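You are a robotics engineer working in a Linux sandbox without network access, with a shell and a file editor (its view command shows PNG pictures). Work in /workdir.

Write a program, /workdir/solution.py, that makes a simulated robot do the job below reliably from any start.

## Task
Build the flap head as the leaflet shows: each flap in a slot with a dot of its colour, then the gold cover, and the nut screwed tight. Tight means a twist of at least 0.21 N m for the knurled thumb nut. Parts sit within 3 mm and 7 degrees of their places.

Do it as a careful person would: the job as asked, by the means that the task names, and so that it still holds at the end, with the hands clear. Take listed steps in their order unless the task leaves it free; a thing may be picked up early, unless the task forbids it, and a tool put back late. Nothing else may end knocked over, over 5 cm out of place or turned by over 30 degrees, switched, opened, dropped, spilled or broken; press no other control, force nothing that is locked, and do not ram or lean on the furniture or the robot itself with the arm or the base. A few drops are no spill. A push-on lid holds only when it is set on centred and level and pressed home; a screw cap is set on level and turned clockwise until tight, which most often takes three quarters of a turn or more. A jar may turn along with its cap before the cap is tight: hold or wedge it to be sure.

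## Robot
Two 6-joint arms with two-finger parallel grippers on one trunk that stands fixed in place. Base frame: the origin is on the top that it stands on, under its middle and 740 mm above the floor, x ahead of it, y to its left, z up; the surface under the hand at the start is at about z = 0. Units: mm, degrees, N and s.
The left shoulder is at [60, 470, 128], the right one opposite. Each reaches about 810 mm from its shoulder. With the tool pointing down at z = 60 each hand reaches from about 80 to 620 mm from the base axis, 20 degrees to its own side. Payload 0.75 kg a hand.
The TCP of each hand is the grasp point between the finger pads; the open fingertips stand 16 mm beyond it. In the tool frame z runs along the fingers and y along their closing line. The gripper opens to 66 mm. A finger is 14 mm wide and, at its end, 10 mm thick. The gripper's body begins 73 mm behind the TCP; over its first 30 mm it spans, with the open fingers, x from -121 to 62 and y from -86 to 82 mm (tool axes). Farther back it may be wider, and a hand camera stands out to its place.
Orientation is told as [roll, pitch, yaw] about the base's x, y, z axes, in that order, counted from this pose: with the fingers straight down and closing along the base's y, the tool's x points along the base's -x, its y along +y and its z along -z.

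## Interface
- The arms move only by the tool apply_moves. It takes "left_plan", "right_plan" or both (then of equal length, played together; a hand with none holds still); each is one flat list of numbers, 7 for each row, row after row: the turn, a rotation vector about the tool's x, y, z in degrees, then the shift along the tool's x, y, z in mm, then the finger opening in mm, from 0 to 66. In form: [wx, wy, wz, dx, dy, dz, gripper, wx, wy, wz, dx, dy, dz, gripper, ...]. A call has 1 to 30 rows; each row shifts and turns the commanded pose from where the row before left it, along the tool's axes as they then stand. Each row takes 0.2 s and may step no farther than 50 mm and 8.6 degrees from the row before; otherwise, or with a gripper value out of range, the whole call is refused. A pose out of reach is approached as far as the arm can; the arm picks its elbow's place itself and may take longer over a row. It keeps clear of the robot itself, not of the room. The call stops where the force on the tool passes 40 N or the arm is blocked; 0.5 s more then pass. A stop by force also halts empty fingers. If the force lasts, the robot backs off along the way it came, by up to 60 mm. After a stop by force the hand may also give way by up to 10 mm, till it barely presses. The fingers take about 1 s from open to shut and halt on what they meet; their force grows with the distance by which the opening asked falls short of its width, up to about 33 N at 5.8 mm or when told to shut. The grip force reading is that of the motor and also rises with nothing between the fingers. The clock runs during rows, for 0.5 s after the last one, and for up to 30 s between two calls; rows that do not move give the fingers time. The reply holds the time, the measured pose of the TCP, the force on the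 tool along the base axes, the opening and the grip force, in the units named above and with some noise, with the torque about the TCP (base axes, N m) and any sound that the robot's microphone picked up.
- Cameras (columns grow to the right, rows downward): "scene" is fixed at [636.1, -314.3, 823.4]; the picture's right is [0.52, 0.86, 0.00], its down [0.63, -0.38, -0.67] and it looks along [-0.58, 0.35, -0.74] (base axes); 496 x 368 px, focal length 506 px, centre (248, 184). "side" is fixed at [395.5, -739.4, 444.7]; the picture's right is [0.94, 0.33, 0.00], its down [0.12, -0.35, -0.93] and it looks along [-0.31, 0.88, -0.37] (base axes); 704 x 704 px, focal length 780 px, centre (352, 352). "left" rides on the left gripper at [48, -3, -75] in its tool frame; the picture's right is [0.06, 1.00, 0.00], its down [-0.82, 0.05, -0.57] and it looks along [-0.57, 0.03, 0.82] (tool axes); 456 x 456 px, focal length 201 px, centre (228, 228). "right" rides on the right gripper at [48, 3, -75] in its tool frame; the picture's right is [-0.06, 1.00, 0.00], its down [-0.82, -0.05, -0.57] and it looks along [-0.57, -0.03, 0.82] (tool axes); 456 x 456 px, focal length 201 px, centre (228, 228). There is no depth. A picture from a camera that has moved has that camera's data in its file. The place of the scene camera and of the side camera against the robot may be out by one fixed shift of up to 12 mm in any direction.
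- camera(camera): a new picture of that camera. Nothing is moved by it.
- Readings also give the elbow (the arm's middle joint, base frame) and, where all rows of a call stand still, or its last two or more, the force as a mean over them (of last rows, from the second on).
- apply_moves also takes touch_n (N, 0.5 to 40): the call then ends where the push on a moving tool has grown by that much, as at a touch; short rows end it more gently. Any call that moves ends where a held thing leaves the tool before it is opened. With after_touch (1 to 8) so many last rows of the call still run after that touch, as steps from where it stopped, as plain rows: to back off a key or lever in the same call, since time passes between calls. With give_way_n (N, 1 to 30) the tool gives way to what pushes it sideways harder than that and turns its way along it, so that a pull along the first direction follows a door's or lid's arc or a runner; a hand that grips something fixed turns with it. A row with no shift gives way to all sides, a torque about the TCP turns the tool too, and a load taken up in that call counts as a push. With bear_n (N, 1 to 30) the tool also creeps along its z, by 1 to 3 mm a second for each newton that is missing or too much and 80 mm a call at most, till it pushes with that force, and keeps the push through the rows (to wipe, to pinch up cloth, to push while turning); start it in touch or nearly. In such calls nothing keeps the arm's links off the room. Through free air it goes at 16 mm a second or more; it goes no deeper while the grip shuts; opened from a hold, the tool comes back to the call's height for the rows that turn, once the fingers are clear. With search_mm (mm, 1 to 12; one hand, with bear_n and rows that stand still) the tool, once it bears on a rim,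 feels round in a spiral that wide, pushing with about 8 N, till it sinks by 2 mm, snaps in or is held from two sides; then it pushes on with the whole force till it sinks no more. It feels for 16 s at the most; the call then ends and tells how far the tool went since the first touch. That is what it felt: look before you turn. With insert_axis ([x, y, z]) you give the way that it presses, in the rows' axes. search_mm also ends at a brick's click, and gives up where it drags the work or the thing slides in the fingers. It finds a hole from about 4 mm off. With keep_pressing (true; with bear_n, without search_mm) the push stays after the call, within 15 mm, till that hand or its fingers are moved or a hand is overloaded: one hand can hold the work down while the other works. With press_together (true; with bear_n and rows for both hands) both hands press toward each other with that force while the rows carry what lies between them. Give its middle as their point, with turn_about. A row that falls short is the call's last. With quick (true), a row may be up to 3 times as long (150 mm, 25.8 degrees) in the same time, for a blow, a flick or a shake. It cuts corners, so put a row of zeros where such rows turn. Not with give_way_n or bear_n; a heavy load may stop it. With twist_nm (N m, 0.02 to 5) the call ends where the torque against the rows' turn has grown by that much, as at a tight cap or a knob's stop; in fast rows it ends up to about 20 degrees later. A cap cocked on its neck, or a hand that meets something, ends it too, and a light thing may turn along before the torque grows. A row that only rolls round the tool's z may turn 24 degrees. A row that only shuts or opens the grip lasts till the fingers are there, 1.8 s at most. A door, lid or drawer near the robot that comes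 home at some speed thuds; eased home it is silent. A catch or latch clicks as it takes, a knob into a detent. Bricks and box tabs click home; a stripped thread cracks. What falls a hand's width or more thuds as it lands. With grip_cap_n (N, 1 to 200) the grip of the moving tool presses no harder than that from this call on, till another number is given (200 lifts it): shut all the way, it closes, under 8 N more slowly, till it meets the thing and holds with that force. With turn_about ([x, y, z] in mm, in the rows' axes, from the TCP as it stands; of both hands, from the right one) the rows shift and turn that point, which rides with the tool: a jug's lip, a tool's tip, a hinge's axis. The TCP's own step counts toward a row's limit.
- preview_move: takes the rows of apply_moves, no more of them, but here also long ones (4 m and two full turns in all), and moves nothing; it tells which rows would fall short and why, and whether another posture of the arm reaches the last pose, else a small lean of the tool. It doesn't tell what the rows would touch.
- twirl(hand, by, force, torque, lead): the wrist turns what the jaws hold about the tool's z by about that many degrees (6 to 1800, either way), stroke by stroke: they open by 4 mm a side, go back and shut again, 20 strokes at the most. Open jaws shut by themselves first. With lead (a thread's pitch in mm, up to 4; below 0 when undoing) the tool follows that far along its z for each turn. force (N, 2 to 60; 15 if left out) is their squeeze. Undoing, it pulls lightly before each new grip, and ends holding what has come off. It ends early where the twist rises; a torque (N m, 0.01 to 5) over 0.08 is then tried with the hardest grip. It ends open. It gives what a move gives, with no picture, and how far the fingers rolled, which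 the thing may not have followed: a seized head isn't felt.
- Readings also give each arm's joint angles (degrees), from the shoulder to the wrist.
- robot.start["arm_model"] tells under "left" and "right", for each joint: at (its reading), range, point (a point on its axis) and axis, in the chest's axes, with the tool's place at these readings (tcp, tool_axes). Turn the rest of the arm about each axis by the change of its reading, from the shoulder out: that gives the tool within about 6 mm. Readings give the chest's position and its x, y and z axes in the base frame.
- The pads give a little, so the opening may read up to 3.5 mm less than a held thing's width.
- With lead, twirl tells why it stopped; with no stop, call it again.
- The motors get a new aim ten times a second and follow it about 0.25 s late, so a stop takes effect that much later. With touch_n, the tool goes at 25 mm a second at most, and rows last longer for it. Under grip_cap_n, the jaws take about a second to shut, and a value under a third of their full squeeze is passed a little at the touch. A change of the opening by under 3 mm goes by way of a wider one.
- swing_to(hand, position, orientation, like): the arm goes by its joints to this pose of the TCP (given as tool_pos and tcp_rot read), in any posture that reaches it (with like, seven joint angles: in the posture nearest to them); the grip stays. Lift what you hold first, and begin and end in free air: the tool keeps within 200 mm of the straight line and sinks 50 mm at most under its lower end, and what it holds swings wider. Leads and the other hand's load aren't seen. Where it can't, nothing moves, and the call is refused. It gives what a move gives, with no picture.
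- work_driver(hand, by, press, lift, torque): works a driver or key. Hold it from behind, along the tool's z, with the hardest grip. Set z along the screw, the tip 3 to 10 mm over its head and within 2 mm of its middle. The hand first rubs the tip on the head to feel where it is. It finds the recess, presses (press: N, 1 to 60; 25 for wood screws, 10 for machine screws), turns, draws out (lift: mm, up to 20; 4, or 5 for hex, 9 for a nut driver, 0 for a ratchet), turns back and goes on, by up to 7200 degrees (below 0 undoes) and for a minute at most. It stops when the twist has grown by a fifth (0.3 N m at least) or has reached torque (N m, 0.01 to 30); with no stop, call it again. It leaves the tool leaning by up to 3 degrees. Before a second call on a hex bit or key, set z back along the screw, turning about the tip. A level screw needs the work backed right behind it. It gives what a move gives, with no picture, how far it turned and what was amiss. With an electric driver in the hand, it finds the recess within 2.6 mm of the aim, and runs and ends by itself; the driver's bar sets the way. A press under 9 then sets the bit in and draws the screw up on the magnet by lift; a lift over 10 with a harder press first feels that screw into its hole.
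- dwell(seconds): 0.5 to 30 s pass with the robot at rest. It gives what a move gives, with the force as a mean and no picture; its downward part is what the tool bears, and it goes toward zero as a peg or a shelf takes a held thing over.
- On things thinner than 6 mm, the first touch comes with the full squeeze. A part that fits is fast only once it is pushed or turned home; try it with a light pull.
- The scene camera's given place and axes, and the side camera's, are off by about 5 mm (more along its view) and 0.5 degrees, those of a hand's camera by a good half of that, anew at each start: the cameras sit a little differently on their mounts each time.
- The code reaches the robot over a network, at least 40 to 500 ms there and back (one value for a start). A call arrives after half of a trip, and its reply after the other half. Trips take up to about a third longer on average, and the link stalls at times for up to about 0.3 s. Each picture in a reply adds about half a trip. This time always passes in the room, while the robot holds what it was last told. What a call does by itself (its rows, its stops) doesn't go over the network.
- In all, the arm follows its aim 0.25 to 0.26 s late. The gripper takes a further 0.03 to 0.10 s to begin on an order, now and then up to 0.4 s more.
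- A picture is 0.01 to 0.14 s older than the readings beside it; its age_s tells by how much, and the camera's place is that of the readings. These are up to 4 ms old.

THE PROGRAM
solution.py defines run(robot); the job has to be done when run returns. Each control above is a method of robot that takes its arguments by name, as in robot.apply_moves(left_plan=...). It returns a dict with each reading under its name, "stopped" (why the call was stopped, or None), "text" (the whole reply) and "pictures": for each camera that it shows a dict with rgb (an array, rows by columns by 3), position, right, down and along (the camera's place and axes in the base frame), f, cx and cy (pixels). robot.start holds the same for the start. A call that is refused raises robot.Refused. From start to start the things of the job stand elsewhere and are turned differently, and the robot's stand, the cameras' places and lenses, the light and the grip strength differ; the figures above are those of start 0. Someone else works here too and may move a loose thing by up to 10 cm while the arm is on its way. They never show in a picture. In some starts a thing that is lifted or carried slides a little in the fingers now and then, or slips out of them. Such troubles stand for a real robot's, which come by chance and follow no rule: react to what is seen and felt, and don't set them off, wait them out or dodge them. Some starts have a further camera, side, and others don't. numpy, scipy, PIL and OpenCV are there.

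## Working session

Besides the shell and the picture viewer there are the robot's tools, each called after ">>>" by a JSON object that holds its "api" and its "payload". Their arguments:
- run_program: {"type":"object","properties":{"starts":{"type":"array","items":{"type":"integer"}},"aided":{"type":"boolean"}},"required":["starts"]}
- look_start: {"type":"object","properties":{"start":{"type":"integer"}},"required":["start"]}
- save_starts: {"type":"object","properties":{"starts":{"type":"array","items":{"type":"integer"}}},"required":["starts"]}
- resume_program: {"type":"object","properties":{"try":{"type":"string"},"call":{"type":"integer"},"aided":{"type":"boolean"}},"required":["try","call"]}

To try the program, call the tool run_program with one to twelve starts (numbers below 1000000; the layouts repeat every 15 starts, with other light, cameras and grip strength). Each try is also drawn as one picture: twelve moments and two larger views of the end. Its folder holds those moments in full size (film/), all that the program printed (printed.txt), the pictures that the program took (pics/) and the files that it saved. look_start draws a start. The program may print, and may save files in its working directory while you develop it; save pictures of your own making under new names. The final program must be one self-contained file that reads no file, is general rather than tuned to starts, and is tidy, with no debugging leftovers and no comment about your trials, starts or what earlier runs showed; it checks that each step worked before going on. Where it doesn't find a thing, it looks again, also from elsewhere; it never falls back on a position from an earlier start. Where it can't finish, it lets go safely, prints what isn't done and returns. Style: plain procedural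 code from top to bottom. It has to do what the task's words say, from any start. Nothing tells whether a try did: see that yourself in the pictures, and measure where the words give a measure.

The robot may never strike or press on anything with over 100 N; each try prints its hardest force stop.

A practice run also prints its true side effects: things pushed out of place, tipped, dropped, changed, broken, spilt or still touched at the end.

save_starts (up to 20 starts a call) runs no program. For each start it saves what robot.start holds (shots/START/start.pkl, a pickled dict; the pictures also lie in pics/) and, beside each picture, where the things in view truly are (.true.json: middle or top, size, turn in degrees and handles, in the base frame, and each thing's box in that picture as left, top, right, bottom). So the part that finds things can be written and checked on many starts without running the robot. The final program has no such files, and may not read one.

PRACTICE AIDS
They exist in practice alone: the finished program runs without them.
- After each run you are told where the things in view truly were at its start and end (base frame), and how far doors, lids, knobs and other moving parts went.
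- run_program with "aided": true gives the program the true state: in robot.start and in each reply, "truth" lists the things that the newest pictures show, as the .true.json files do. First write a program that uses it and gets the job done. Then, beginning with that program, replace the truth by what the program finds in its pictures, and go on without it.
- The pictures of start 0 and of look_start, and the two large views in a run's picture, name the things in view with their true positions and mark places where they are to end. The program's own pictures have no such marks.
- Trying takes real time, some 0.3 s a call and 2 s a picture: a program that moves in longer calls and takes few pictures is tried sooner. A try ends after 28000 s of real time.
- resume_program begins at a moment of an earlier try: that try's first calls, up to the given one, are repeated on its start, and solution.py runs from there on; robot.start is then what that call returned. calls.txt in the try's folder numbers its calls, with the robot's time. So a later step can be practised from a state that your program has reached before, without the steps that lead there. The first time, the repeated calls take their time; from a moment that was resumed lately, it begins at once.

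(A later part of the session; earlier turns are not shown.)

>>> {"api": "run_program", "payload": {"starts": [11,13,14,15,18,20,22,24,27,31,32,36]}}

```text
start 11: the program ran to its end; ended at 1072 s after 647 calls; force stops 0; side effects: none; picture: runs/023_start11/film.png
truly, at the start (base frame, mm): red abrasive flap middle [73.0, -186.0, 26.0], turned -142.0 degrees; green abrasive flap middle [152.0, -183.0, 26.0], turned -142.0 degrees; blue abrasive flap middle [22.0, -225.0, 26.0], turned -142.0 degrees; red abrasive flap middle [95.0, -110.0, 26.0], turned -142.0 degrees; green abrasive flap middle [45.0, -149.0, 26.0], turned -142.0 degrees; blue abrasive flap middle [101.0, -222.0, 26.0], turned -142.0 degrees; red abrasive flap middle [51.0, -261.0, 26.0], turned -142.0 degrees; green abrasive flap middle [-6.0, -189.0, 26.0], turned -142.0 degrees; blue abrasive flap middle [123.0, -146.0, 26.0], turned -142.0 degrees; gold cover disc middle [301.0, 194.0, 5.0], turned 83.0 degrees; knurled thumb nut middle [112.0, 244.0, 8.0], turned 53.0 degrees; sample clevis pin middle [155.0, 680.0, 38.0], turned 110.0 degrees; new element middle [215.0, -580.0, 15.0], turned 90.0 degrees; black pin block middle [155.0, 680.0, 9.0], turned 86.0 degrees; cream flap holder middle [73.0, -186.0, 8.0], turned 128.0 degrees
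truly, at the end (base frame, mm): red abrasive flap middle [133.0, 108.0, 57.0], turned 120.0 degrees; green abrasive flap middle [162.0, 27.0, 57.0], turned -80.0 degrees; blue abrasive flap middle [163.0, 113.0, 57.0], turned 80.0 degrees; red abrasive flap middle [198.0, 70.0, 57.0], turned 0.0 degrees; green abrasive flap middle [114.0, 85.0, 58.0], turned 160.0 degrees; blue abrasive flap middle [188.0, 42.0, 57.0], turned -40.0 degrees; red abrasive flap middle [133.0, 32.0, 57.0], turned -120.0 degrees; green abrasive flap middle [189.0, 98.0, 58.0], turned 40.0 degrees; blue abrasive flap middle [114.0, 55.0, 57.0], turned -160.0 degrees; gold cover disc middle [155.0, 69.0, 81.0], turned 57.0 degrees; knurled thumb nut middle [155.0, 70.0, 93.0], turned 39.0 degrees; new element middle [215.0, -580.0, 15.0], turned 90.0 degrees; sample clevis pin middle [155.0, 680.0, 38.0], turned 110.0 degrees; black pin block middle [155.0, 680.0, 9.0], turned 86.0 degrees; cream flap holder middle [72.0, -184.0, 8.0], turned 127.0 degrees
The flap head is built and its nut is tight.

start 13: the program ran to its end; ended at 917 s after 556 calls; force stops 0; side effects: none; picture: runs/023_start13/film.png
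truly, at the start (base frame, mm): red abrasive flap middle [72.0, -166.0, 26.0], turned 179.0 degrees; green abrasive flap middle [135.0, -214.0, 26.0], turned 179.0 degrees; blue abrasive flap middle [8.0, -165.0, 26.0], turned 179.0 degrees; red abrasive flap middle [137.0, -122.0, 26.0], turned 179.0 degrees; green abrasive flap middle [73.0, -120.0, 26.0], turned 179.0 degrees; blue abrasive flap middle [71.0, -212.0, 26.0], turned 179.0 degrees; red abrasive flap middle [7.0, -211.0, 26.0], turned 179.0 degrees; green abrasive flap middle [9.0, -119.0, 26.0], turned 179.0 degrees; blue abrasive flap middle [136.0, -168.0, 26.0], turned 179.0 degrees; gold cover disc middle [198.0, 146.0, 5.0], turned 117.0 degrees; knurled thumb nut middle [100.0, 206.0, 8.0], turned 76.0 degrees; sample clevis pin middle [155.0, 630.0, 38.0], turned 110.0 degrees; black pin block middle [155.0, 630.0, 9.0], turned 86.0 degrees; cream flap holder middle [73.0, -166.0, 8.0], turned 89.0 degrees
truly, at the end (base frame, mm): red abrasive flap middle [133.0, 58.0, 58.0], turned 120.0 degrees; green abrasive flap middle [188.0, 48.0, 57.0], turned 40.0 degrees; blue abrasive flap middle [188.0, -8.0, 57.0], turned -40.0 degrees; red abrasive flap middle [133.0, -18.0, 57.0], turned -120.0 degrees; green abrasive flap middle [114.0, 35.0, 57.0], turned 160.0 degrees; blue abrasive flap middle [114.0, 5.0, 57.0], turned -160.0 degrees; red abrasive flap middle [198.0, 20.0, 57.0], turned 0.0 degrees; green abrasive flap middle [163.0, -23.0, 57.0], turned -80.0 degrees; blue abrasive flap middle [162.0, 63.0, 57.0], turned 80.0 degrees; gold cover disc middle [155.0, 19.0, 81.0], turned 122.0 degrees; knurled thumb nut middle [155.0, 20.0, 93.0], turned 64.0 degrees; new element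 middle [215.0, -630.0, 15.0], turned 90.0 degrees; black pin block middle [155.0, 630.0, 9.0], turned 86.0 degrees; cream flap holder middle [72.0, -167.0, 8.0], turned 89.0 degrees
The flap head is built and its nut is tight.

start 14: the program ran to its end; ended at 1007 s after 503 calls; force stops 0; side effects: none; picture: runs/023_start14/film.png
truly, at the start (base frame, mm): red abrasive flap middle [70.0, -181.0, 26.0], turned -178.0 degrees; green abrasive flap middle [136.0, -225.0, 26.0], turned -178.0 degrees; blue abrasive flap middle [7.0, -184.0, 26.0], turned -178.0 degrees; red abrasive flap middle [133.0, -133.0, 26.0], turned -178.0 degrees; green abrasive flap middle [69.0, -135.0, 26.0], turned -178.0 degrees; blue abrasive flap middle [72.0, -227.0, 26.0], turned -178.0 degrees; red abrasive flap middle [8.0, -230.0, 26.0], turned -178.0 degrees; green abrasive flap middle [5.0, -138.0, 26.0], turned -178.0 degrees; blue abrasive flap middle [134.0, -179.0, 26.0], turned -178.0 degrees; gold cover disc middle [271.0, 166.0, 5.0], turned 53.0 degrees; knurled thumb nut middle [137.0, 215.0, 8.0], turned 103.0 degrees; new element middle [215.0, -630.0, 15.0], turned 90.0 degrees; sample clevis pin middle [155.0, 630.0, 38.0], turned 110.0 degrees; black pin block middle [155.0, 630.0, 9.0], turned 86.0 degrees; cream flap holder middle [71.0, -181.0, 8.0], turned 92.0 degrees
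truly, at the end (base frame, mm): red abrasive flap middle [198.0, 20.0, 57.0], turned 0.0 degrees; green abrasive flap middle [189.0, 48.0, 57.0], turned 40.0 degrees; blue abrasive flap middle [114.0, 5.0, 57.0], turned -160.0 degrees; red abrasive flap middle [133.0, -18.0, 57.0], turned -120.0 degrees; green abrasive flap middle [114.0, 35.0, 58.0], turned 160.0 degrees; blue abrasive flap middle [163.0, 63.0, 57.0], turned 80.0 degrees; red abrasive flap middle [133.0, 58.0, 58.0], turned 120.0 degrees; green abrasive flap middle [162.0, -23.0, 57.0], turned -80.0 degrees; blue abrasive flap middle [188.0, -8.0, 57.0], turned -40.0 degrees; gold cover disc middle [155.0, 19.0, 81.0], turned 28.0 degrees; knurled thumb nut middle [155.0, 20.0, 93.0], turned 84.0 degrees; new element middle [215.0, -630.0, 15.0], turned 90.0 degrees; sample clevis pin middle [155.0, 630.0, 38.0], turned 110.0 degrees; black pin block middle [155.0, 630.0, 9.0], turned 86.0 degrees; cream flap holder middle [70.0, -178.0, 8.0], turned 93.0 degrees
The flap head is built and its nut is tight.

start 15: the program ran to its end; ended at 919 s after 548 calls; force stops 0; side effects: none; picture: runs/023_start15/film.png
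truly, at the start (base frame, mm): red abrasive flap middle [70.0, -176.0, 26.0], turned -175.0 degrees; green abrasive flap middle [137.0, -217.0, 26.0], turned -175.0 degrees; blue abrasive flap middle [6.0, -181.0, 26.0], turned -175.0 degrees; red abrasive flap middle [130.0, -125.0, 26.0], turned -175.0 degrees; green abrasive flap middle [66.0, -130.0, 26.0], turned -175.0 degrees; blue abrasive flap middle [73.0, -222.0, 26.0], turned -175.0 degrees; red abrasive flap middle [10.0, -227.0, 26.0], turned -175.0 degrees; green abrasive flap middle [2.0, -135.0, 26.0], turned -175.0 degrees; blue abrasive flap middle [134.0, -171.0, 26.0], turned -175.0 degrees; gold cover disc middle [174.0, 181.0, 5.0], turned 63.0 degrees; knurled thumb nut middle [56.0, 106.0, 8.0], turned 79.0 degrees; new element middle [215.0, -630.0, 15.0], turned 90.0 degrees; sample clevis pin middle [155.0, 630.0, 38.0], turned 110.0 degrees; black pin block middle [155.0, 630.0, 9.0], turned 86.0 degrees
truly, at the end (base frame, mm): red abrasive flap middle [133.0, 58.0, 58.0], turned 120.0 degrees; green abrasive flap middle [114.0, 35.0, 57.0], turned 160.0 degrees; blue abrasive flap middle [163.0, 63.0, 57.0], turned 80.0 degrees; red abrasive flap middle [133.0, -18.0, 57.0], turned -120.0 degrees; green abrasive flap middle [188.0, 48.0, 57.0], turned 40.0 degrees; blue abrasive flap middle [114.0, 5.0, 57.0], turned -160.0 degrees; red abrasive flap middle [198.0, 20.0, 57.0], turned 0.0 degrees; green abrasive flap middle [162.0, -23.0, 57.0], turned -80.0 degrees; blue abrasive flap middle [188.0, -8.0, 57.0], turned -40.0 degrees; gold cover disc middle [156.0, 20.0, 81.0], turned 38.0 degrees; knurled thumb nut middle [155.0, 20.0, 93.0], turned 59.0 degrees; new element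 middle [215.0, -630.0, 15.0], turned 90.0 degrees; sample clevis pin middle [155.0, 630.0, 38.0], turned 110.0 degrees; black pin block middle [155.0, 630.0, 9.0], turned 86.0 degrees; cream flap holder middle [70.0, -175.0, 8.0], turned 95.0 degrees
The flap head is built and its nut is tight.

start 18: the program ran to its end; ended at 913 s after 539 calls; force stops 0; side effects: none; picture: runs/023_start18/film.png
truly, at the start (base frame, mm): red abrasive flap middle [77.0, -162.0, 26.0], turned 166.0 degrees; green abrasive flap middle [127.0, -223.0, 26.0], turned 166.0 degrees; blue abrasive flap middle [15.0, -146.0, 26.0], turned 166.0 degrees; red abrasive flap middle [150.0, -134.0, 26.0], turned 166.0 degrees; green abrasive flap middle [88.0, -118.0, 26.0], turned 166.0 degrees; blue abrasive flap middle [65.0, -207.0, 26.0], turned 166.0 degrees; red abrasive flap middle [3.0, -191.0, 26.0], turned 166.0 degrees; green abrasive flap middle [26.0, -102.0, 26.0], turned 166.0 degrees; blue abrasive flap middle [139.0, -178.0, 26.0], turned 166.0 degrees; gold cover disc middle [247.0, 143.0, 5.0], turned 127.0 degrees; knurled thumb nut middle [103.0, 126.0, 8.0], turned 107.0 degrees; sample clevis pin middle [155.0, 630.0, 38.0], turned 110.0 degrees; black pin block middle [155.0, 630.0, 9.0], turned 86.0 degrees; new element middle [215.0, -630.0, 15.0], turned 90.0 degrees
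truly, at the end (base frame, mm): red abrasive flap middle [198.0, 20.0, 57.0], turned 0.0 degrees; green abrasive flap middle [189.0, 48.0, 58.0], turned 40.0 degrees; blue abrasive flap middle [188.0, -8.0, 57.0], turned -40.0 degrees; red abrasive flap middle [133.0, -18.0, 57.0], turned -120.0 degrees; green abrasive flap middle [114.0, 35.0, 57.0], turned 160.0 degrees; blue abrasive flap middle [163.0, 63.0, 58.0], turned 80.0 degrees; red abrasive flap middle [133.0, 58.0, 58.0], turned 120.0 degrees; green abrasive flap middle [162.0, -23.0, 57.0], turned -80.0 degrees; blue abrasive flap middle [114.0, 5.0, 57.0], turned -160.0 degrees; gold cover disc middle [156.0, 20.0, 81.0], turned 124.0 degrees; knurled thumb nut middle [155.0, 20.0, 93.0], turned 49.0 degrees; new element middle [215.0, -630.0, 15.0], turned 90.0 degrees; black pin block middle [155.0, 630.0, 9.0], turned 86.0 degrees; cream flap holder middle [77.0, -159.0, 8.0], turned 75.0 degrees
The flap head is built and its nut is tight.

start 20: the program ran to its end; ended at 828 s after 485 calls; force stops 0; side effects: none; picture: runs/023_start20/film.png
truly, at the start (base frame, mm): red abrasive flap middle [99.0, -161.0, 26.0], turned -172.0 degrees; green abrasive flap middle [168.0, -198.0, 26.0], turned -172.0 degrees; blue abrasive flap middle [35.0, -169.0, 26.0], turned -172.0 degrees; red abrasive flap middle [156.0, -106.0, 26.0], turned -172.0 degrees; green abrasive flap middle [93.0, -115.0, 26.0], turned -172.0 degrees; blue abrasive flap middle [105.0, -206.0, 26.0], turned -172.0 degrees; red abrasive flap middle [42.0, -215.0, 26.0], turned -172.0 degrees; green abrasive flap middle [29.0, -124.0, 26.0], turned -172.0 degrees; blue abrasive flap middle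 [162.0, -152.0, 26.0], turned -172.0 degrees; gold cover disc middle [271.0, 227.0, 5.0], turned 78.0 degrees; knurled thumb nut middle [114.0, 149.0, 8.0], turned 94.0 degrees; sample clevis pin middle [155.0, 630.0, 38.0], turned 110.0 degrees; new element middle [215.0, -630.0, 15.0], turned 90.0 degrees; black pin block middle [155.0, 630.0, 9.0], turned 86.0 degrees; clear filter bowl middle [185.0, -830.0, 92.0], turned 90.0 degrees
truly, at the end (base frame, mm): red abrasive flap middle [198.0, 20.0, 57.0], turned 0.0 degrees; green abrasive flap middle [188.0, 48.0, 57.0], turned 40.0 degrees; blue abrasive flap middle [163.0, 63.0, 57.0], turned 80.0 degrees; red abrasive flap middle [133.0, 57.0, 57.0], turned 120.0 degrees; green abrasive flap middle [114.0, 35.0, 57.0], turned 160.0 degrees; blue abrasive flap middle [188.0, -8.0, 57.0], turned -40.0 degrees; red abrasive flap middle [133.0, -17.0, 57.0], turned -120.0 degrees; green abrasive flap middle [162.0, -23.0, 57.0], turned -80.0 degrees; blue abrasive flap middle [114.0, 5.0, 57.0], turned -160.0 degrees; gold cover disc middle [155.0, 19.0, 81.0], turned 49.0 degrees; knurled thumb nut middle [155.0, 20.0, 93.0], turned 93.0 degrees; sample clevis pin middle [155.0, 630.0, 38.0], turned 110.0 degrees; new element middle [215.0, -630.0, 15.0], turned 90.0 degrees; black pin block middle [155.0, 630.0, 9.0], turned 86.0 degrees; cream flap holder middle [98.0, -158.0, 8.0], turned 97.0 degrees
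The flap head is built and its nut is tight.

start 22: the program ran to its end; ended at 1141 s after 604 calls; force stops 0; side effects: none; picture: runs/023_start22/film.png
truly, at the start (base frame, mm): red abrasive flap middle [210.0, 151.0, 26.0], turned 15.0 degrees; green abrasive flap middle [137.0, 179.0, 26.0], turned 15.0 degrees; blue abrasive flap middle [272.0, 167.0, 26.0], turned 15.0 degrees; red abrasive flap middle [160.0, 90.0, 26.0], turned 15.0 degrees; green abrasive flap middle [222.0, 107.0, 26.0], turned 15.0 degrees; blue abrasive flap middle [199.0, 196.0, 26.0], turned 15.0 degrees; red abrasive flap middle [261.0, 212.0, 26.0], turned 15.0 degrees; green abrasive flap middle [284.0, 123.0, 26.0], turned 15.0 degrees; blue abrasive flap middle [149.0, 135.0, 26.0], turned 15.0 degrees; gold cover disc middle [3.0, -255.0, 5.0], turned -103.0 degrees; knurled thumb nut middle [146.0, -251.0, 8.0], turned -79.0 degrees; cream flap holder middle [210.0, 151.0, 8.0], turned -75.0 degrees; sample clevis pin middle [145.0, -680.0, 38.0], turned -70.0 degrees; leaflet middle [488.0, -29.0, 133.0], turned -100.0 degrees; black pin block middle [145.0, -680.0, 9.0], turned -94.0 degrees
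truly, at the end (base frame, mm): red abrasive flap middle [167.0, -108.0, 57.0], turned -60.0 degrees; green abrasive flap middle [112.0, -98.0, 57.0], turned -140.0 degrees; blue abrasive flap middle [137.0, -113.0, 57.0], turned -100.0 degrees; red abrasive flap middle [167.0, -33.0, 57.0], turned 60.0 degrees; green abrasive flap middle [137.0, -27.0, 57.0], turned 100.0 degrees; blue abrasive flap middle [112.0, -42.0, 57.0], turned 140.0 degrees; red abrasive flap middle [102.0, -70.0, 57.0], turned 180.0 degrees; green abrasive flap middle [186.0, -85.0, 57.0], turned -20.0 degrees; blue abrasive flap middle [186.0, -55.0, 57.0], turned 20.0 degrees; gold cover disc middle [144.0, -70.0, 81.0], turned -144.0 degrees; knurled thumb nut middle [145.0, -70.0, 93.0], turned -82.0 degrees; cream flap holder middle [209.0, 154.0, 8.0], turned -73.0 degrees; sample clevis pin middle [145.0, -680.0, 38.0], turned -70.0 degrees; black pin block middle [145.0, -680.0, 9.0], turned -94.0 degrees; clear filter bowl middle [115.0, 780.0, 92.0], turned -90.0 degrees; leaflet middle [464.0, 780.0, 133.0], turned -90.0 degrees
The flap head is built and its nut is tight.

start 24: the program ran to its end; ended at 1301 s after 728 calls; force stops 2, the hardest at 46 N; side effects: none; picture: runs/023_start24/film.png
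truly, at the start (base frame, mm): red abrasive flap middle [91.0, -163.0, 26.0], turned 159.0 degrees; green abrasive flap middle [135.0, -229.0, 26.0], turned 159.0 degrees; blue abrasive flap middle [32.0, -140.0, 26.0], turned 159.0 degrees; red abrasive flap middle [168.0, -143.0, 26.0], turned 159.0 degrees; green abrasive flap middle [108.0, -120.0, 26.0], turned 159.0 degrees; blue abrasive flap middle [75.0, -206.0, 26.0], turned 159.0 degrees; red abrasive flap middle [15.0, -183.0, 26.0], turned 159.0 degrees; green abrasive flap middle [48.0, -97.0, 26.0], turned 159.0 degrees; blue abrasive flap middle [151.0, -186.0, 26.0], turned 159.0 degrees; gold cover disc middle [106.0, 297.0, 5.0], turned 73.0 degrees; knurled thumb nut middle [68.0, 224.0, 8.0], turned 120.0 degrees; new element middle [165.0, -580.0, 15.0], turned 90.0 degrees; cream flap holder middle [92.0, -163.0, 8.0], turned 69.0 degrees; sample clevis pin middle [105.0, 680.0, 38.0], turned 110.0 degrees; black pin block middle [105.0, 680.0, 9.0], turned 86.0 degrees
truly, at the end (base frame, mm): red abrasive flap middle [83.0, 33.0, 57.0], turned -120.0 degrees; green abrasive flap middle [138.0, 98.0, 57.0], turned 40.0 degrees; blue abrasive flap middle [64.0, 55.0, 57.0], turned -160.0 degrees; red abrasive flap middle [148.0, 70.0, 57.0], turned 0.0 degrees; green abrasive flap middle [64.0, 85.0, 57.0], turned 160.0 degrees; blue abrasive flap middle [138.0, 42.0, 57.0], turned -40.0 degrees; red abrasive flap middle [83.0, 108.0, 57.0], turned 120.0 degrees; green abrasive flap middle [112.0, 27.0, 57.0], turned -80.0 degrees; blue abrasive flap middle [113.0, 113.0, 57.0], turned 80.0 degrees; gold cover disc middle [105.0, 71.0, 81.0], turned 118.0 degrees; knurled thumb nut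 middle [105.0, 70.0, 99.0], turned -117.0 degrees; new element middle [165.0, -580.0, 15.0], turned 90.0 degrees; cream flap holder middle [89.0, -169.0, 8.0], turned 70.0 degrees; sample clevis pin middle [105.0, 680.0, 38.0], turned 110.0 degrees; black pin block middle [105.0, 680.0, 9.0], turned 86.0 degrees; clear filter bowl middle [135.0, -780.0, 92.0], turned 90.0 degrees
Not done: the nut

start 27: the program ran to its end; ended at 1060 s after 581 calls; force stops 0; side effects: none; picture: runs/023_start27/film.png
truly, at the start (base frame, mm): red abrasive flap middle [152.0, -162.0, 26.0], turned -167.0 degrees; green abrasive flap middle [225.0, -192.0, 26.0], turned -167.0 degrees; blue abrasive flap middle [90.0, -177.0, 26.0], turned -167.0 degrees; red abrasive flap middle [204.0, -102.0, 26.0], turned -167.0 degrees; green abrasive flap middle [142.0, -117.0, 26.0], turned -167.0 degrees; blue abrasive flap middle [163.0, -207.0, 26.0], turned -167.0 degrees; red abrasive flap middle [101.0, -221.0, 26.0], turned -167.0 degrees; green abrasive flap middle [79.0, -132.0, 26.0], turned -167.0 degrees; blue abrasive flap middle [215.0, -147.0, 26.0], turned -167.0 degrees; gold cover disc middle [238.0, 241.0, 5.0], turned 113.0 degrees; knurled thumb nut middle [123.0, 239.0, 8.0], turned 85.0 degrees; sample clevis pin middle [155.0, 630.0, 38.0], turned 110.0 degrees; cream flap holder middle [152.0, -162.0, 8.0], turned 103.0 degrees; black pin block middle [155.0, 630.0, 9.0], turned 86.0 degrees; new element middle [215.0, -630.0, 15.0], turned 90.0 degrees
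truly, at the end (base frame, mm): red abrasive flap middle [198.0, 20.0, 57.0], turned 0.0 degrees; green abrasive flap middle [188.0, 48.0, 57.0], turned 40.0 degrees; blue abrasive flap middle [188.0, -8.0, 57.0], turned -40.0 degrees; red abrasive flap middle [133.0, 58.0, 58.0], turned 120.0 degrees; green abrasive flap middle [114.0, 35.0, 57.0], turned 160.0 degrees; blue abrasive flap middle [163.0, 63.0, 58.0], turned 80.0 degrees; red abrasive flap middle [133.0, -17.0, 57.0], turned -120.0 degrees; green abrasive flap middle [162.0, -23.0, 57.0], turned -80.0 degrees; blue abrasive flap middle [114.0, 5.0, 57.0], turned -160.0 degrees; gold cover disc middle [155.0, 19.0, 81.0], turned 87.0 degrees; knurled thumb nut middle [155.0, 20.0, 93.0], turned 62.0 degrees; sample clevis pin middle [155.0, 630.0, 38.0], turned 110.0 degrees; new element middle [215.0, -630.0, 15.0], turned 90.0 degrees; black pin block middle [155.0, 630.0, 9.0], turned 86.0 degrees; cream flap holder middle [152.0, -159.0, 8.0], turned 103.0 degrees
The flap head is built and its nut is tight.

start 31: the program ran to its end; ended at 1158 s after 594 calls; force stops 0; side effects: none; picture: runs/023_start31/film.png
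truly, at the start (base frame, mm): red abrasive flap middle [91.0, -159.0, 26.0], turned -167.0 degrees; green abrasive flap middle [164.0, -189.0, 26.0], turned -167.0 degrees; blue abrasive flap middle [29.0, -173.0, 26.0], turned -167.0 degrees; red abrasive flap middle [143.0, -99.0, 26.0], turned -167.0 degrees; green abrasive flap middle [81.0, -114.0, 26.0], turned -167.0 degrees; blue abrasive flap middle [102.0, -204.0, 26.0], turned -167.0 degrees; red abrasive flap middle [40.0, -218.0, 26.0], turned -167.0 degrees; green abrasive flap middle [19.0, -129.0, 26.0], turned -167.0 degrees; blue abrasive flap middle [154.0, -144.0, 26.0], turned -167.0 degrees; gold cover disc middle [232.0, 252.0, 5.0], turned 121.0 degrees; knurled thumb nut middle [43.0, 215.0, 8.0], turned 117.0 degrees; new element middle [215.0, -580.0, 15.0], turned 90.0 degrees; sample clevis pin middle [155.0, 680.0, 38.0], turned 110.0 degrees; cream flap holder middle [92.0, -159.0, 8.0], turned 103.0 degrees; black pin block middle [155.0, 680.0, 9.0], turned 86.0 degrees
truly, at the end (base frame, mm): red abrasive flap middle [198.0, 70.0, 57.0], turned 0.0 degrees; green abrasive flap middle [189.0, 98.0, 58.0], turned 40.0 degrees; blue abrasive flap middle [162.0, 113.0, 57.0], turned 80.0 degrees; red abrasive flap middle [133.0, 32.0, 57.0], turned -120.0 degrees; green abrasive flap middle [114.0, 85.0, 57.0], turned 160.0 degrees; blue abrasive flap middle [188.0, 42.0, 57.0], turned -40.0 degrees; red abrasive flap middle [133.0, 108.0, 57.0], turned 120.0 degrees; green abrasive flap middle [162.0, 27.0, 57.0], turned -80.0 degrees; blue abrasive flap middle [114.0, 55.0, 57.0], turned -160.0 degrees; gold cover disc middle [155.0, 70.0, 81.0], turned 102.0 degrees; knurled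 thumb nut middle [155.0, 70.0, 93.0], turned 125.0 degrees; new element middle [215.0, -580.0, 15.0], turned 90.0 degrees; sample clevis pin middle [155.0, 680.0, 38.0], turned 110.0 degrees; black pin block middle [155.0, 680.0, 9.0], turned 86.0 degrees; cream flap holder middle [92.0, -159.0, 8.0], turned 103.0 degrees
The flap head is built and its nut is tight.

start 32: the program ran to its end; ended at 980 s after 543 calls; force stops 0; side effects: none; picture: runs/023_start32/film.png
truly, at the start (base frame, mm): red abrasive flap middle [63.0, -186.0, 26.0], turned -169.0 degrees; green abrasive flap middle [135.0, -219.0, 26.0], turned -169.0 degrees; blue abrasive flap middle [0.0, -198.0, 26.0], turned -169.0 degrees; red abrasive flap middle [118.0, -129.0, 26.0], turned -169.0 degrees; green abrasive flap middle [55.0, -141.0, 26.0], turned -169.0 degrees; blue abrasive flap middle [72.0, -231.0, 26.0], turned -169.0 degrees; red abrasive flap middle [9.0, -243.0, 26.0], turned -169.0 degrees; green abrasive flap middle [-8.0, -153.0, 26.0], turned -169.0 degrees; blue abrasive flap middle [126.0, -174.0, 26.0], turned -169.0 degrees; gold cover disc middle [261.0, 134.0, 5.0], turned 55.0 degrees; knurled thumb nut middle [136.0, 215.0, 8.0], turned 60.0 degrees; sample clevis pin middle [155.0, 630.0, 38.0], turned 110.0 degrees; black pin block middle [155.0, 630.0, 9.0], turned 86.0 degrees; new element middle [215.0, -630.0, 15.0], turned 90.0 degrees
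truly, at the end (base frame, mm): red abrasive flap middle [198.0, 20.0, 57.0], turned 0.0 degrees; green abrasive flap middle [188.0, 48.0, 57.0], turned 40.0 degrees; blue abrasive flap middle [188.0, -8.0, 57.0], turned -40.0 degrees; red abrasive flap middle [133.0, -18.0, 57.0], turned -120.0 degrees; green abrasive flap middle [114.0, 35.0, 57.0], turned 160.0 degrees; blue abrasive flap middle [163.0, 63.0, 58.0], turned 80.0 degrees; red abrasive flap middle [133.0, 58.0, 57.0], turned 120.0 degrees; green abrasive flap middle [162.0, -23.0, 57.0], turned -80.0 degrees; blue abrasive flap middle [114.0, 5.0, 57.0], turned -160.0 degrees; gold cover disc middle [155.0, 19.0, 81.0], turned 68.0 degrees; knurled thumb nut middle [155.0, 20.0, 93.0], turned 40.0 degrees; new element middle [215.0, -630.0, 15.0], turned 90.0 degrees; sample clevis pin middle [155.0, 630.0, 38.0], turned 110.0 degrees; black pin block middle [155.0, 630.0, 9.0], turned 86.0 degrees; cream flap holder middle [63.0, -183.0, 8.0], turned 100.0 degrees
The flap head is built and its nut is tight.

start 36: the program ran to its end; ended at 966 s after 551 calls; force stops 0; side effects: none; picture: runs/023_start36/film.png
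truly, at the start (base frame, mm): red abrasive flap middle [93.0, -190.0, 26.0], turned 149.0 degrees; green abrasive flap middle [125.0, -262.0, 26.0], turned 149.0 degrees; blue abrasive flap middle [38.0, -157.0, 26.0], turned 149.0 degrees; red abrasive flap middle [172.0, -183.0, 26.0], turned 149.0 degrees; green abrasive flap middle [117.0, -150.0, 26.0], turned 149.0 degrees; blue abrasive flap middle [70.0, -230.0, 26.0], turned 149.0 degrees; red abrasive flap middle [15.0, -197.0, 26.0], turned 149.0 degrees; green abrasive flap middle [62.0, -118.0, 26.0], turned 149.0 degrees; blue abrasive flap middle [148.0, -222.0, 26.0], turned 149.0 degrees; gold cover disc middle [288.0, 143.0, 5.0], turned 79.0 degrees; knurled thumb nut middle [5.0, 241.0, 8.0], turned 105.0 degrees; sample clevis pin middle [155.0, 680.0, 38.0], turned 110.0 degrees; black pin block middle [155.0, 680.0, 9.0], turned 86.0 degrees; cream flap holder middle [93.0, -190.0, 8.0], turned 59.0 degrees; new element middle [215.0, -580.0, 15.0], turned 90.0 degrees
truly, at the end (base frame, mm): red abrasive flap middle [133.0, 33.0, 57.0], turned -120.0 degrees; green abrasive flap middle [163.0, 27.0, 57.0], turned -80.0 degrees; blue abrasive flap middle [114.0, 55.0, 57.0], turned -160.0 degrees; red abrasive flap middle [198.0, 70.0, 57.0], turned 0.0 degrees; green abrasive flap middle [114.0, 85.0, 57.0], turned 160.0 degrees; blue abrasive flap middle [188.0, 42.0, 57.0], turned -40.0 degrees; red abrasive flap middle [133.0, 108.0, 58.0], turned 120.0 degrees; green abrasive flap middle [189.0, 98.0, 57.0], turned 40.0 degrees; blue abrasive flap middle [162.0, 113.0, 57.0], turned 80.0 degrees; gold cover disc middle [156.0, 70.0, 81.0], turned 104.0 degrees; knurled thumb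 nut middle [155.0, 70.0, 93.0], turned 125.0 degrees; new element middle [215.0, -580.0, 15.0], turned 90.0 degrees; cream flap holder middle [94.0, -188.0, 8.0], turned 59.0 degrees; clear filter bowl middle [185.0, -780.0, 92.0], turned 90.0 degrees
The flap head is built and its nut is tight.
```

```bash
cd /workdir; python tmp/r.py 023 200 | grep -v -E "^   S[0-9] c=[0-9.]+: (v+ L )+(rim#[0-9]+\[[^]]*\] )*(v+ L )*H+ ok( -)?$" | cut -c1-230; grep -A200 "FETCH nut" runs/023_start24/log.txt | cut -c1-170 | grep -v "lower\|hover" | head -70
```

```text
== 023_start11 grip 26.4 plain 5
   S0 c=0.1: vvv L H sits#15[0.86,0.3,0.29,-0.19]False ok
   S3 c=0.07: vv L rim[-0.35,-0.0,-0.2] vvvv L rim[-1.21,1.92,-0.74] v L rim[-1.23,1.86,-0.77] v L rim[-0.46,0.7,3.04] vv L H8.8 H7.5 H5.48 ok -
   S1 c=0.08: vvv L rim[-0.91,0.36,0.58] vvv L H ok
   S4 c=0.09: v L H6.17 H3.43 H ok
   S2 c=0.08: vv L H4.13 H sits#70[0.92,0.29,0.45,-0.48]False ok
   S5 c=0.03: vvvvv L rim[-2.16,1.55,1.5] vvvvv L rim[-0.96,-0.19,-0.89] vvvv L rim[-1.34,-0.36,-0.86] vvvv L H ok
   Fnut c=0.01: vvvvv L rim[-0.22,-0.07,-0.85] vv L slid#109[-0.23,4.16,0.01,-0.54,-0.03,-0.56] rim[-0.23,-0.1,-0.95] vvvv L slid#110[-0.04,7.57,-0.01,-1.11,0.03,-0.42] rim[-0.36,-1.99,0.31] v L TIGHT0.0
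== 023_start13 grip 33.4 plain 7
   S0 c=0.02: vvvv L H sits#15[0.81,0.34,0.19,-0.01]False ok
   S3 c=0.02: v L rim[-0.57,1.02,-1.18] vvv L rim[-0.7,1.18,-1.01] vvvv L rim[-0.79,1.37,-0.91] v L rim[-0.51,0.85,-1.08] v L [it sank and bears again,or ] L H ok
   S4 c=0.02: v L rim[-1.25,0.32,-1.5] vvvvv L H ok
   S7 c=0.17: slid#59[0.61,-3.39,-0.13,2.1,0.3,-3.66] v L H ok
   Fnut c=0.0: vvvvv L rim[-0.45,-0.58,-1.13] v L rim[-0.51,-0.59,-0.83] vvv L rim[-0.79,-1.7,-0.04] vv L ok ok ok
== 023_start14 grip 33.1 plain 10
   S0 c=0.02: v L H sits#15[0.87,0.2,0.07,-0.7]False ok
   S6 c=0.02: vvvvv L rim[-0.45,0.82,-1.79] vv L H ok
== 023_start15 grip 33.0 plain 10
   S3 c=0.02: vvvv L rim[-0.84,1.25,-1.27] vvv L rim[-0.67,1.04,-1.44] vvv L rim[-0.75,1.2,-1.31] vvvvv L H ok
   S4 c=0.02: vvv L rim[-1.42,0.46,-1.03] vvvvv L rim[-1.15,0.37,-1.57] vvvvv L H ok
== 023_start18 grip 32.6 plain 6
   S3 c=0.03: vvvvv L H sits#23[0.84,0.32,0.31,1.06]False ok
   S6 c=0.02: v L rim[-0.16,0.76,-1.63] vvvv L rim[-0.2,0.92,-1.33] v L H ok
   S1 c=0.02: slid#40[-0.22,-1.73,-0.1,0.86,-0.01,-5.39] vvvv L H sits#42[0.77,0.39,0.19,1.03]False ok
   S2 c=0.02: vvvvv L H5.85 H H sits#67[0.82,0.34,0.31,1.04]False ok
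   S5 c=0.06: vv L rim[0.18,0.85,-1.59] v L rim[0.46,0.69,-1.0] vvvv L H ok
   S8 c=0.03: slid#84[0.13,-2.2,0.1,0.66,0.1,-4.53] v L H ok - -
== 023_start20 grip 24.2 plain 9
   S0 c=0.02: vvvvv L H sits#15[0.85,0.27,0.13,-0.31]False ok
   S6 c=0.02: vvvvv L H H H ok
   S7 c=0.14: slid#53[0.05,-3.3,-0.05,1.8,0.03,-4.71] slid#54[0.01,-3.12,0.07,1.47,-0.02,-3.28] vv L H ok
== 023_start22 grip 32.6 plain 5
   S0 c=0.08: vvvvv L H3.04 H ok
   S3 c=0.07: vvvvv L H4.24 H ok
   S1 c=0.07: vvvvv L H3.08 H ok
   S4 c=0.08: vvvvv L H4.65 H ok
   S7 c=0.38: vvvvv L rim[0.09,-1.92,0.41] v L rim[0.46,-2.31,0.2] vvvvv L rim[0.81,-2.28,0.34] vvvvv L rim[0.02,-1.23,0.4] vvvvv L [it sank and bears again,or ] L H ok
   S8 c=0.02: vvvv L rim[-0.36,-0.22,-3.03] v L H H H ok - -
   Fnut c=0.0: vvv L |OFF CENTRE TIGHT0.08 ok ok ok
== 023_start24 grip 32.9 plain 6
   S0 c=0.04: v L H5.74 H ok
   S4 c=0.05: v L H3.71 H ok
   S7 c=0.05: vvvvv L H3.19 H3.28 H3.19 ok
   S5 c=0.12: slid#68[-0.27,-2.41,-0.04,1.06,-0.11,-3.4] vv L H3.0 H ok
   Fcover c=0.0: vvv L slid#90[-0.12,-2.48,-0.11,0.93,0.27,-3.88] rim[0.41,-1.74,-2.04] vvvvv L rim[0.34,-2.72,-1.37] vvvv L rim[0.27,-3.27,-0.92] vvvvv L H ok
   Fnut c=0.01: vv L rim[0.29,-2.37,0.12] vvv L rim[0.0,-0.29,-1.42] vvv L slid#103[0.1,6.06,-0.04,-0.15,0.15,-6.07] rim[-0.48,-4.37,-0.51] vvvv L slid#104[-0.07,9.37,0.03,-2.33,-0.1,0.65] rim[0.08,0.93,
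== 023_start27 grip 33.2 plain 6
   S0 c=0.02: slid#13[0.01,-2.72,-0.12,1.02,0.08,-4.44] v L H sits#15[0.85,0.3,0.17,-0.55]False ok
   S3 c=0.05: slid#22[-0.08,-1.95,0.11,0.27,-0.11,-3.79] vvv L rim[-1.46,2.28,-0.65] vv L rim[-0.99,1.65,-1.05] vv L rim[-0.79,1.22,-1.27] v L H ok
   S6 c=0.02: vvv L H4.19 H4.05 H4.02 ok
   S4 c=0.03: vv L rim[-2.04,0.77,-0.8] vvv L rim[-1.2,0.41,-1.16] vvv L rim[-2.36,0.84,-0.55] vvv L rim[-1.25,0.4,-0.94] v L [it sank and bears again,or ] L H ok
   S2 c=0.02: vvv L rim[0.15,1.36,-1.21] v L rim[0.2,1.77,-0.94] vvv L rim[0.12,1.37,-0.93] vvvvv L H sits#74[0.81,0.48,0.45,1.31]False ok
   S5 c=0.04: vvvvv L rim[-0.55,-0.3,-1.52] vvvvv L H H H ok
== 023_start31 grip 33.4 plain 4
   S0 c=0.08: vv L H3.72 H ok
   S3 c=0.07: vvvvv L rim[-2.46,0.54,1.26] vvv L H5.59 H H ok
   S1 c=0.06: vvvvv L H3.1 H H ok
   S4 c=0.08: vvvvv L rim[-1.55,0.67,-0.54] v L rim[-2.12,0.87,-0.23] vvvvv L rim[-2.34,1.0,-0.14] vvvvv L H ok
   S7 c=0.4: slid#57[0.58,2.91,-0.04,-2.88,0.45,-5.26] slid#58[-0.56,-3.44,0.33,2.82,-0.51,-3.2] vvvvv L H ok
   S2 c=0.07: vvvv L H5.26 H H ok
   S5 c=0.04: v L rim[-1.36,-0.42,-0.91] vvvv L rim[-1.27,-0.44,-0.9] vvv L rim[-2.01,-0.55,-0.51] vvvv L rim[-0.9,0.86,2.14] vvvvv L H ok
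   Fnut c=0.0: vvvv L rim[-0.08,-0.61,-0.53] vvvvv L ok ok ok
== 023_start32 grip 32.5 plain 10
   S0 c=0.02: vvvvv L H sits#15[0.81,0.37,0.24,-0.12]False ok
   S6 c=0.02: vvvvv L rim[-1.84,1.6,1.23] vvv L rim[-0.27,0.89,-1.55] v L rim[-0.11,0.93,-1.23] vv L rim[-0.2,0.95,-1.4] vv L H ok
== 023_start36 grip 24.0 plain 4
   S3 c=0.06: vvvvv L H3.75 H H ok
   S6 c=0.02: vvv L H ok ODD#32
   S1 c=0.07: vvv L H7.92 H H ok ODD#40
   S4 c=0.07: vvvv L H4.13 H3.56 H ok
   S7 c=0.02: slid#53[-0.22,-0.44,0.11,0.52,-0.15,-3.19] vv L rim[0.6,1.75,0.24] vvvvv L H ok
   S2 c=0.07: vvvvv L rim[0.24,-0.88,-1.12] vvvv L H ok
   S8 c=0.03: vvvvv L rim[0.11,1.2,-1.36] vv L H ok - -
   Fnut c=0.0: vvvvv L rim[-0.43,0.68,-0.29] vvv L ok ok ok
FETCH nut [ 76.25 219.63  13.83] cost 0.01
      [view 95 t=668]   pick 0.86 [-0.01  0.01  0.    0.77 -2.44 -1.24]
      [view 96 t=670]   pick 0.96 [-0.14  0.28  0.   -0.41  0.19 -1.11]
      [view 97 t=672]   pick 0.9 [ 0.39  0.18  0.01 -0.18  0.02 -0.35]
   gap 31.0 32.9 [ 0.4   0.37 -0.03 -2.47 -1.56 -0.43]
      [view 98 t=677]   held [-0.02  0.86 -0.   -0.37  0.    1.03] 31.0
      [view 99 t=682]   hub 0.84 [-0.06 -0.02 -0.03  0.15 -0.43  0.42] [-0.19 -0.4   0.03 -0.11 -0.13  0.09]
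      [view 100 t=688]   hub 0.83 [-0.19 -0.12 -0.03 -0.09  0.56  0.16] [-0.11 -0.05  0.01  0.03 -0.04  0.02]
   land [ 0.31 -0.14  0.02] [-0.4, -1.6, 12.0] None
      [view 101 t=701]   hub 0.88 [-0.    0.03  0.08  0.09  0.11 -0.36] [ 0.02 -0.05 -0.01  0.24  0.03 -0.49]
   rim [ 0.29 -2.37  0.12] [ 0.29 -2.41  0.02]
   land [-0.09  1.27 -1.98] [-0.6, -0.9, 10.4] None
      [view 102 t=718]   hub 0.87 [ 0.01  0.01 -0.04 -0.23 -0.32  0.15] [ 0.05 -0.5   0.02 -0.1  -0.03  0.36]
   rim [ 0.   -0.29 -1.42] [ 0.04  0.28 -0.28]
   land [-0.35 -2.31  5.04] [0.0, -4.2, 9.0] None
      [view 103 t=731]   hub 0.79 [ 0.06 -0.01 -0.02  0.23  0.21  0.04] [ 0.1   6.06 -0.04 -0.15  0.15 -6.07]
   rim [-0.48 -4.37 -0.51] [-0.47 -4.18 -0.1 ]
   land [ 0.08  0.44 -2.39] [-0.5, 0.4, 9.1] None
      [view 104 t=750]   hub 0.79 [-0.01 -0.07  0.    0.01  0.02  0.41] [-0.07  9.37  0.03 -2.33 -0.1   0.65]
   rim [ 0.08  0.93 -1.59] [ 0.12  1.66 -0.32]
   land [ 0.12 -0.65  1.92] [-0.5, 0.5, 6.8] None
   fix aim after: stopped in row 3 (left hand): it sank and bears again, or is held from two sides; the commanded pose is now the measured one
   land [ 0.2   3.54 -4.9 ] [0.2, 1.3, -1.9] None
      [view 105 t=770]   hub 0.73 [-2.36 -0.03 -0.9   0.42  0.22  1.16] [ 0.06  1.59 -0.05  0.7   0.19 -1.64]
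   rim [-0.31 -0.32 -6.86] [-0.17  1.7  -4.46]
   land [ 0.74 -1.85  4.17] [-0.1, -2.2, 7.9] None
   fix aim after: stopped in row 3 (left hand): it sank and bears again, or is held from two sides; the commanded pose is now the measured one
   land [ 0.32  4.22 -1.71] [0.2, 2.9, -1.7] None
      [view 106 t=795]   hub 0.69 [-2.1   0.08 -0.1   0.11  0.21  2.63] [-0.21  9.44 -0.02  1.24  0.06 -3.75]
   rim [-0.1  -0.25 -7.04] [ 0.09  2.05 -4.64]
   land [ 0.77 -0.43 -0.02] [-1.1, 1.3, 7.8] None
   fix aim after: stopped in row 3 (left hand): it sank and bears again, or is held from two sides; the commanded pose is now the measured one
   land [ 0.67  2.89 -7.08] [0.5, 2.6, -1.2] None
   fix aim after: stopped in row 4 (left hand): the torque grew by the amount asked; the commanded pose is now the measured one
      turned 43 0.03 [112.57  75.22 119.67] 29.9
   OFF CENTRE
   stroke False [116.81  59.86 110.74] 28.4 0.07532891333820095
   tight 14.792306168555463 0.10243867530910124 0.07532891333820095
   stroke True [107.56  59.86 113.85] 29.8 0.06885900725971324
      turned -124 0.19 [104.2   62.02 113.45] 29.9
      turned -93 0.24 [101.96  65.8  113.23] 30.0
   OFF CENTRE
   fix aim after: stopped in row 1 (left hand): the force on the tool passed its limit at 46 N (the readings are from after the stop); the commanded pose is now the measu
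   stroke False [113.19  59.02 124.14] 28.3 0.16963323286046228
   tight 13.699833369794531 0.12483571235993983 0.07532891333820095
   OFF CENTRE
   stroke True [108.08  60.45 113.44] 30.2 0.12654957133439998
      turned -124 0.24 [102.71  60.5  113.53] 28.4
   OFF CENTRE
   stroke False [115.35  62.05 110.92] 29.6 0.10787436199353728
   tight 13.950284834064057 0.0863799929217535 0.10787436199353728
   stroke True [107.9   58.98 111.72] 29.1 0.12875862633254845
      turned -124 0.24 [101.8   59.48 111.51] 27.6
      turned -93 0.42 [ 97.65  64.52 111.15] 27.3
   stroke False [115.63  62.05 112.01] 30.1 0.08942815773215272
   tight 14.18200791069394 0.06535074255484741 0.10787436199353728
   stroke True [107.74  58.9  112.28] 29.2 0.09939401154613037
      turned -124 0.3 [101.99  59.52 111.83] 28.1
   OFF CENTRE
   stroke False [115.85  60.65 112.21] 29.6 0.07840715829832973
   tight 14.867343870745467 0.08189806833533084 0.09939401154613037
   stroke True [108.3   59.89 112.37] 29.5 0.07746938494421227
      turned -124 0.17 [104.62  61.89 112.25] 29.5
      turned -93 0.19 [102.28  65.71 112.01] 29.5
      turned -62 0.22 [102.31  69.98 111.99] 30.0
      turned -31 0.23 [105.09  73.28 111.97] 30.0
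   stroke False [115.8   60.46 112.86] 29.5 0.12804290985845615
   tight 15.138258551185722 0.08850779055634597 0.09939401154613037
   stroke True [108.44  61.01 112.85] 30.7 0.06898781926272593
      turned -124 0.15 [105.03  62.61 112.82] 30.6
```

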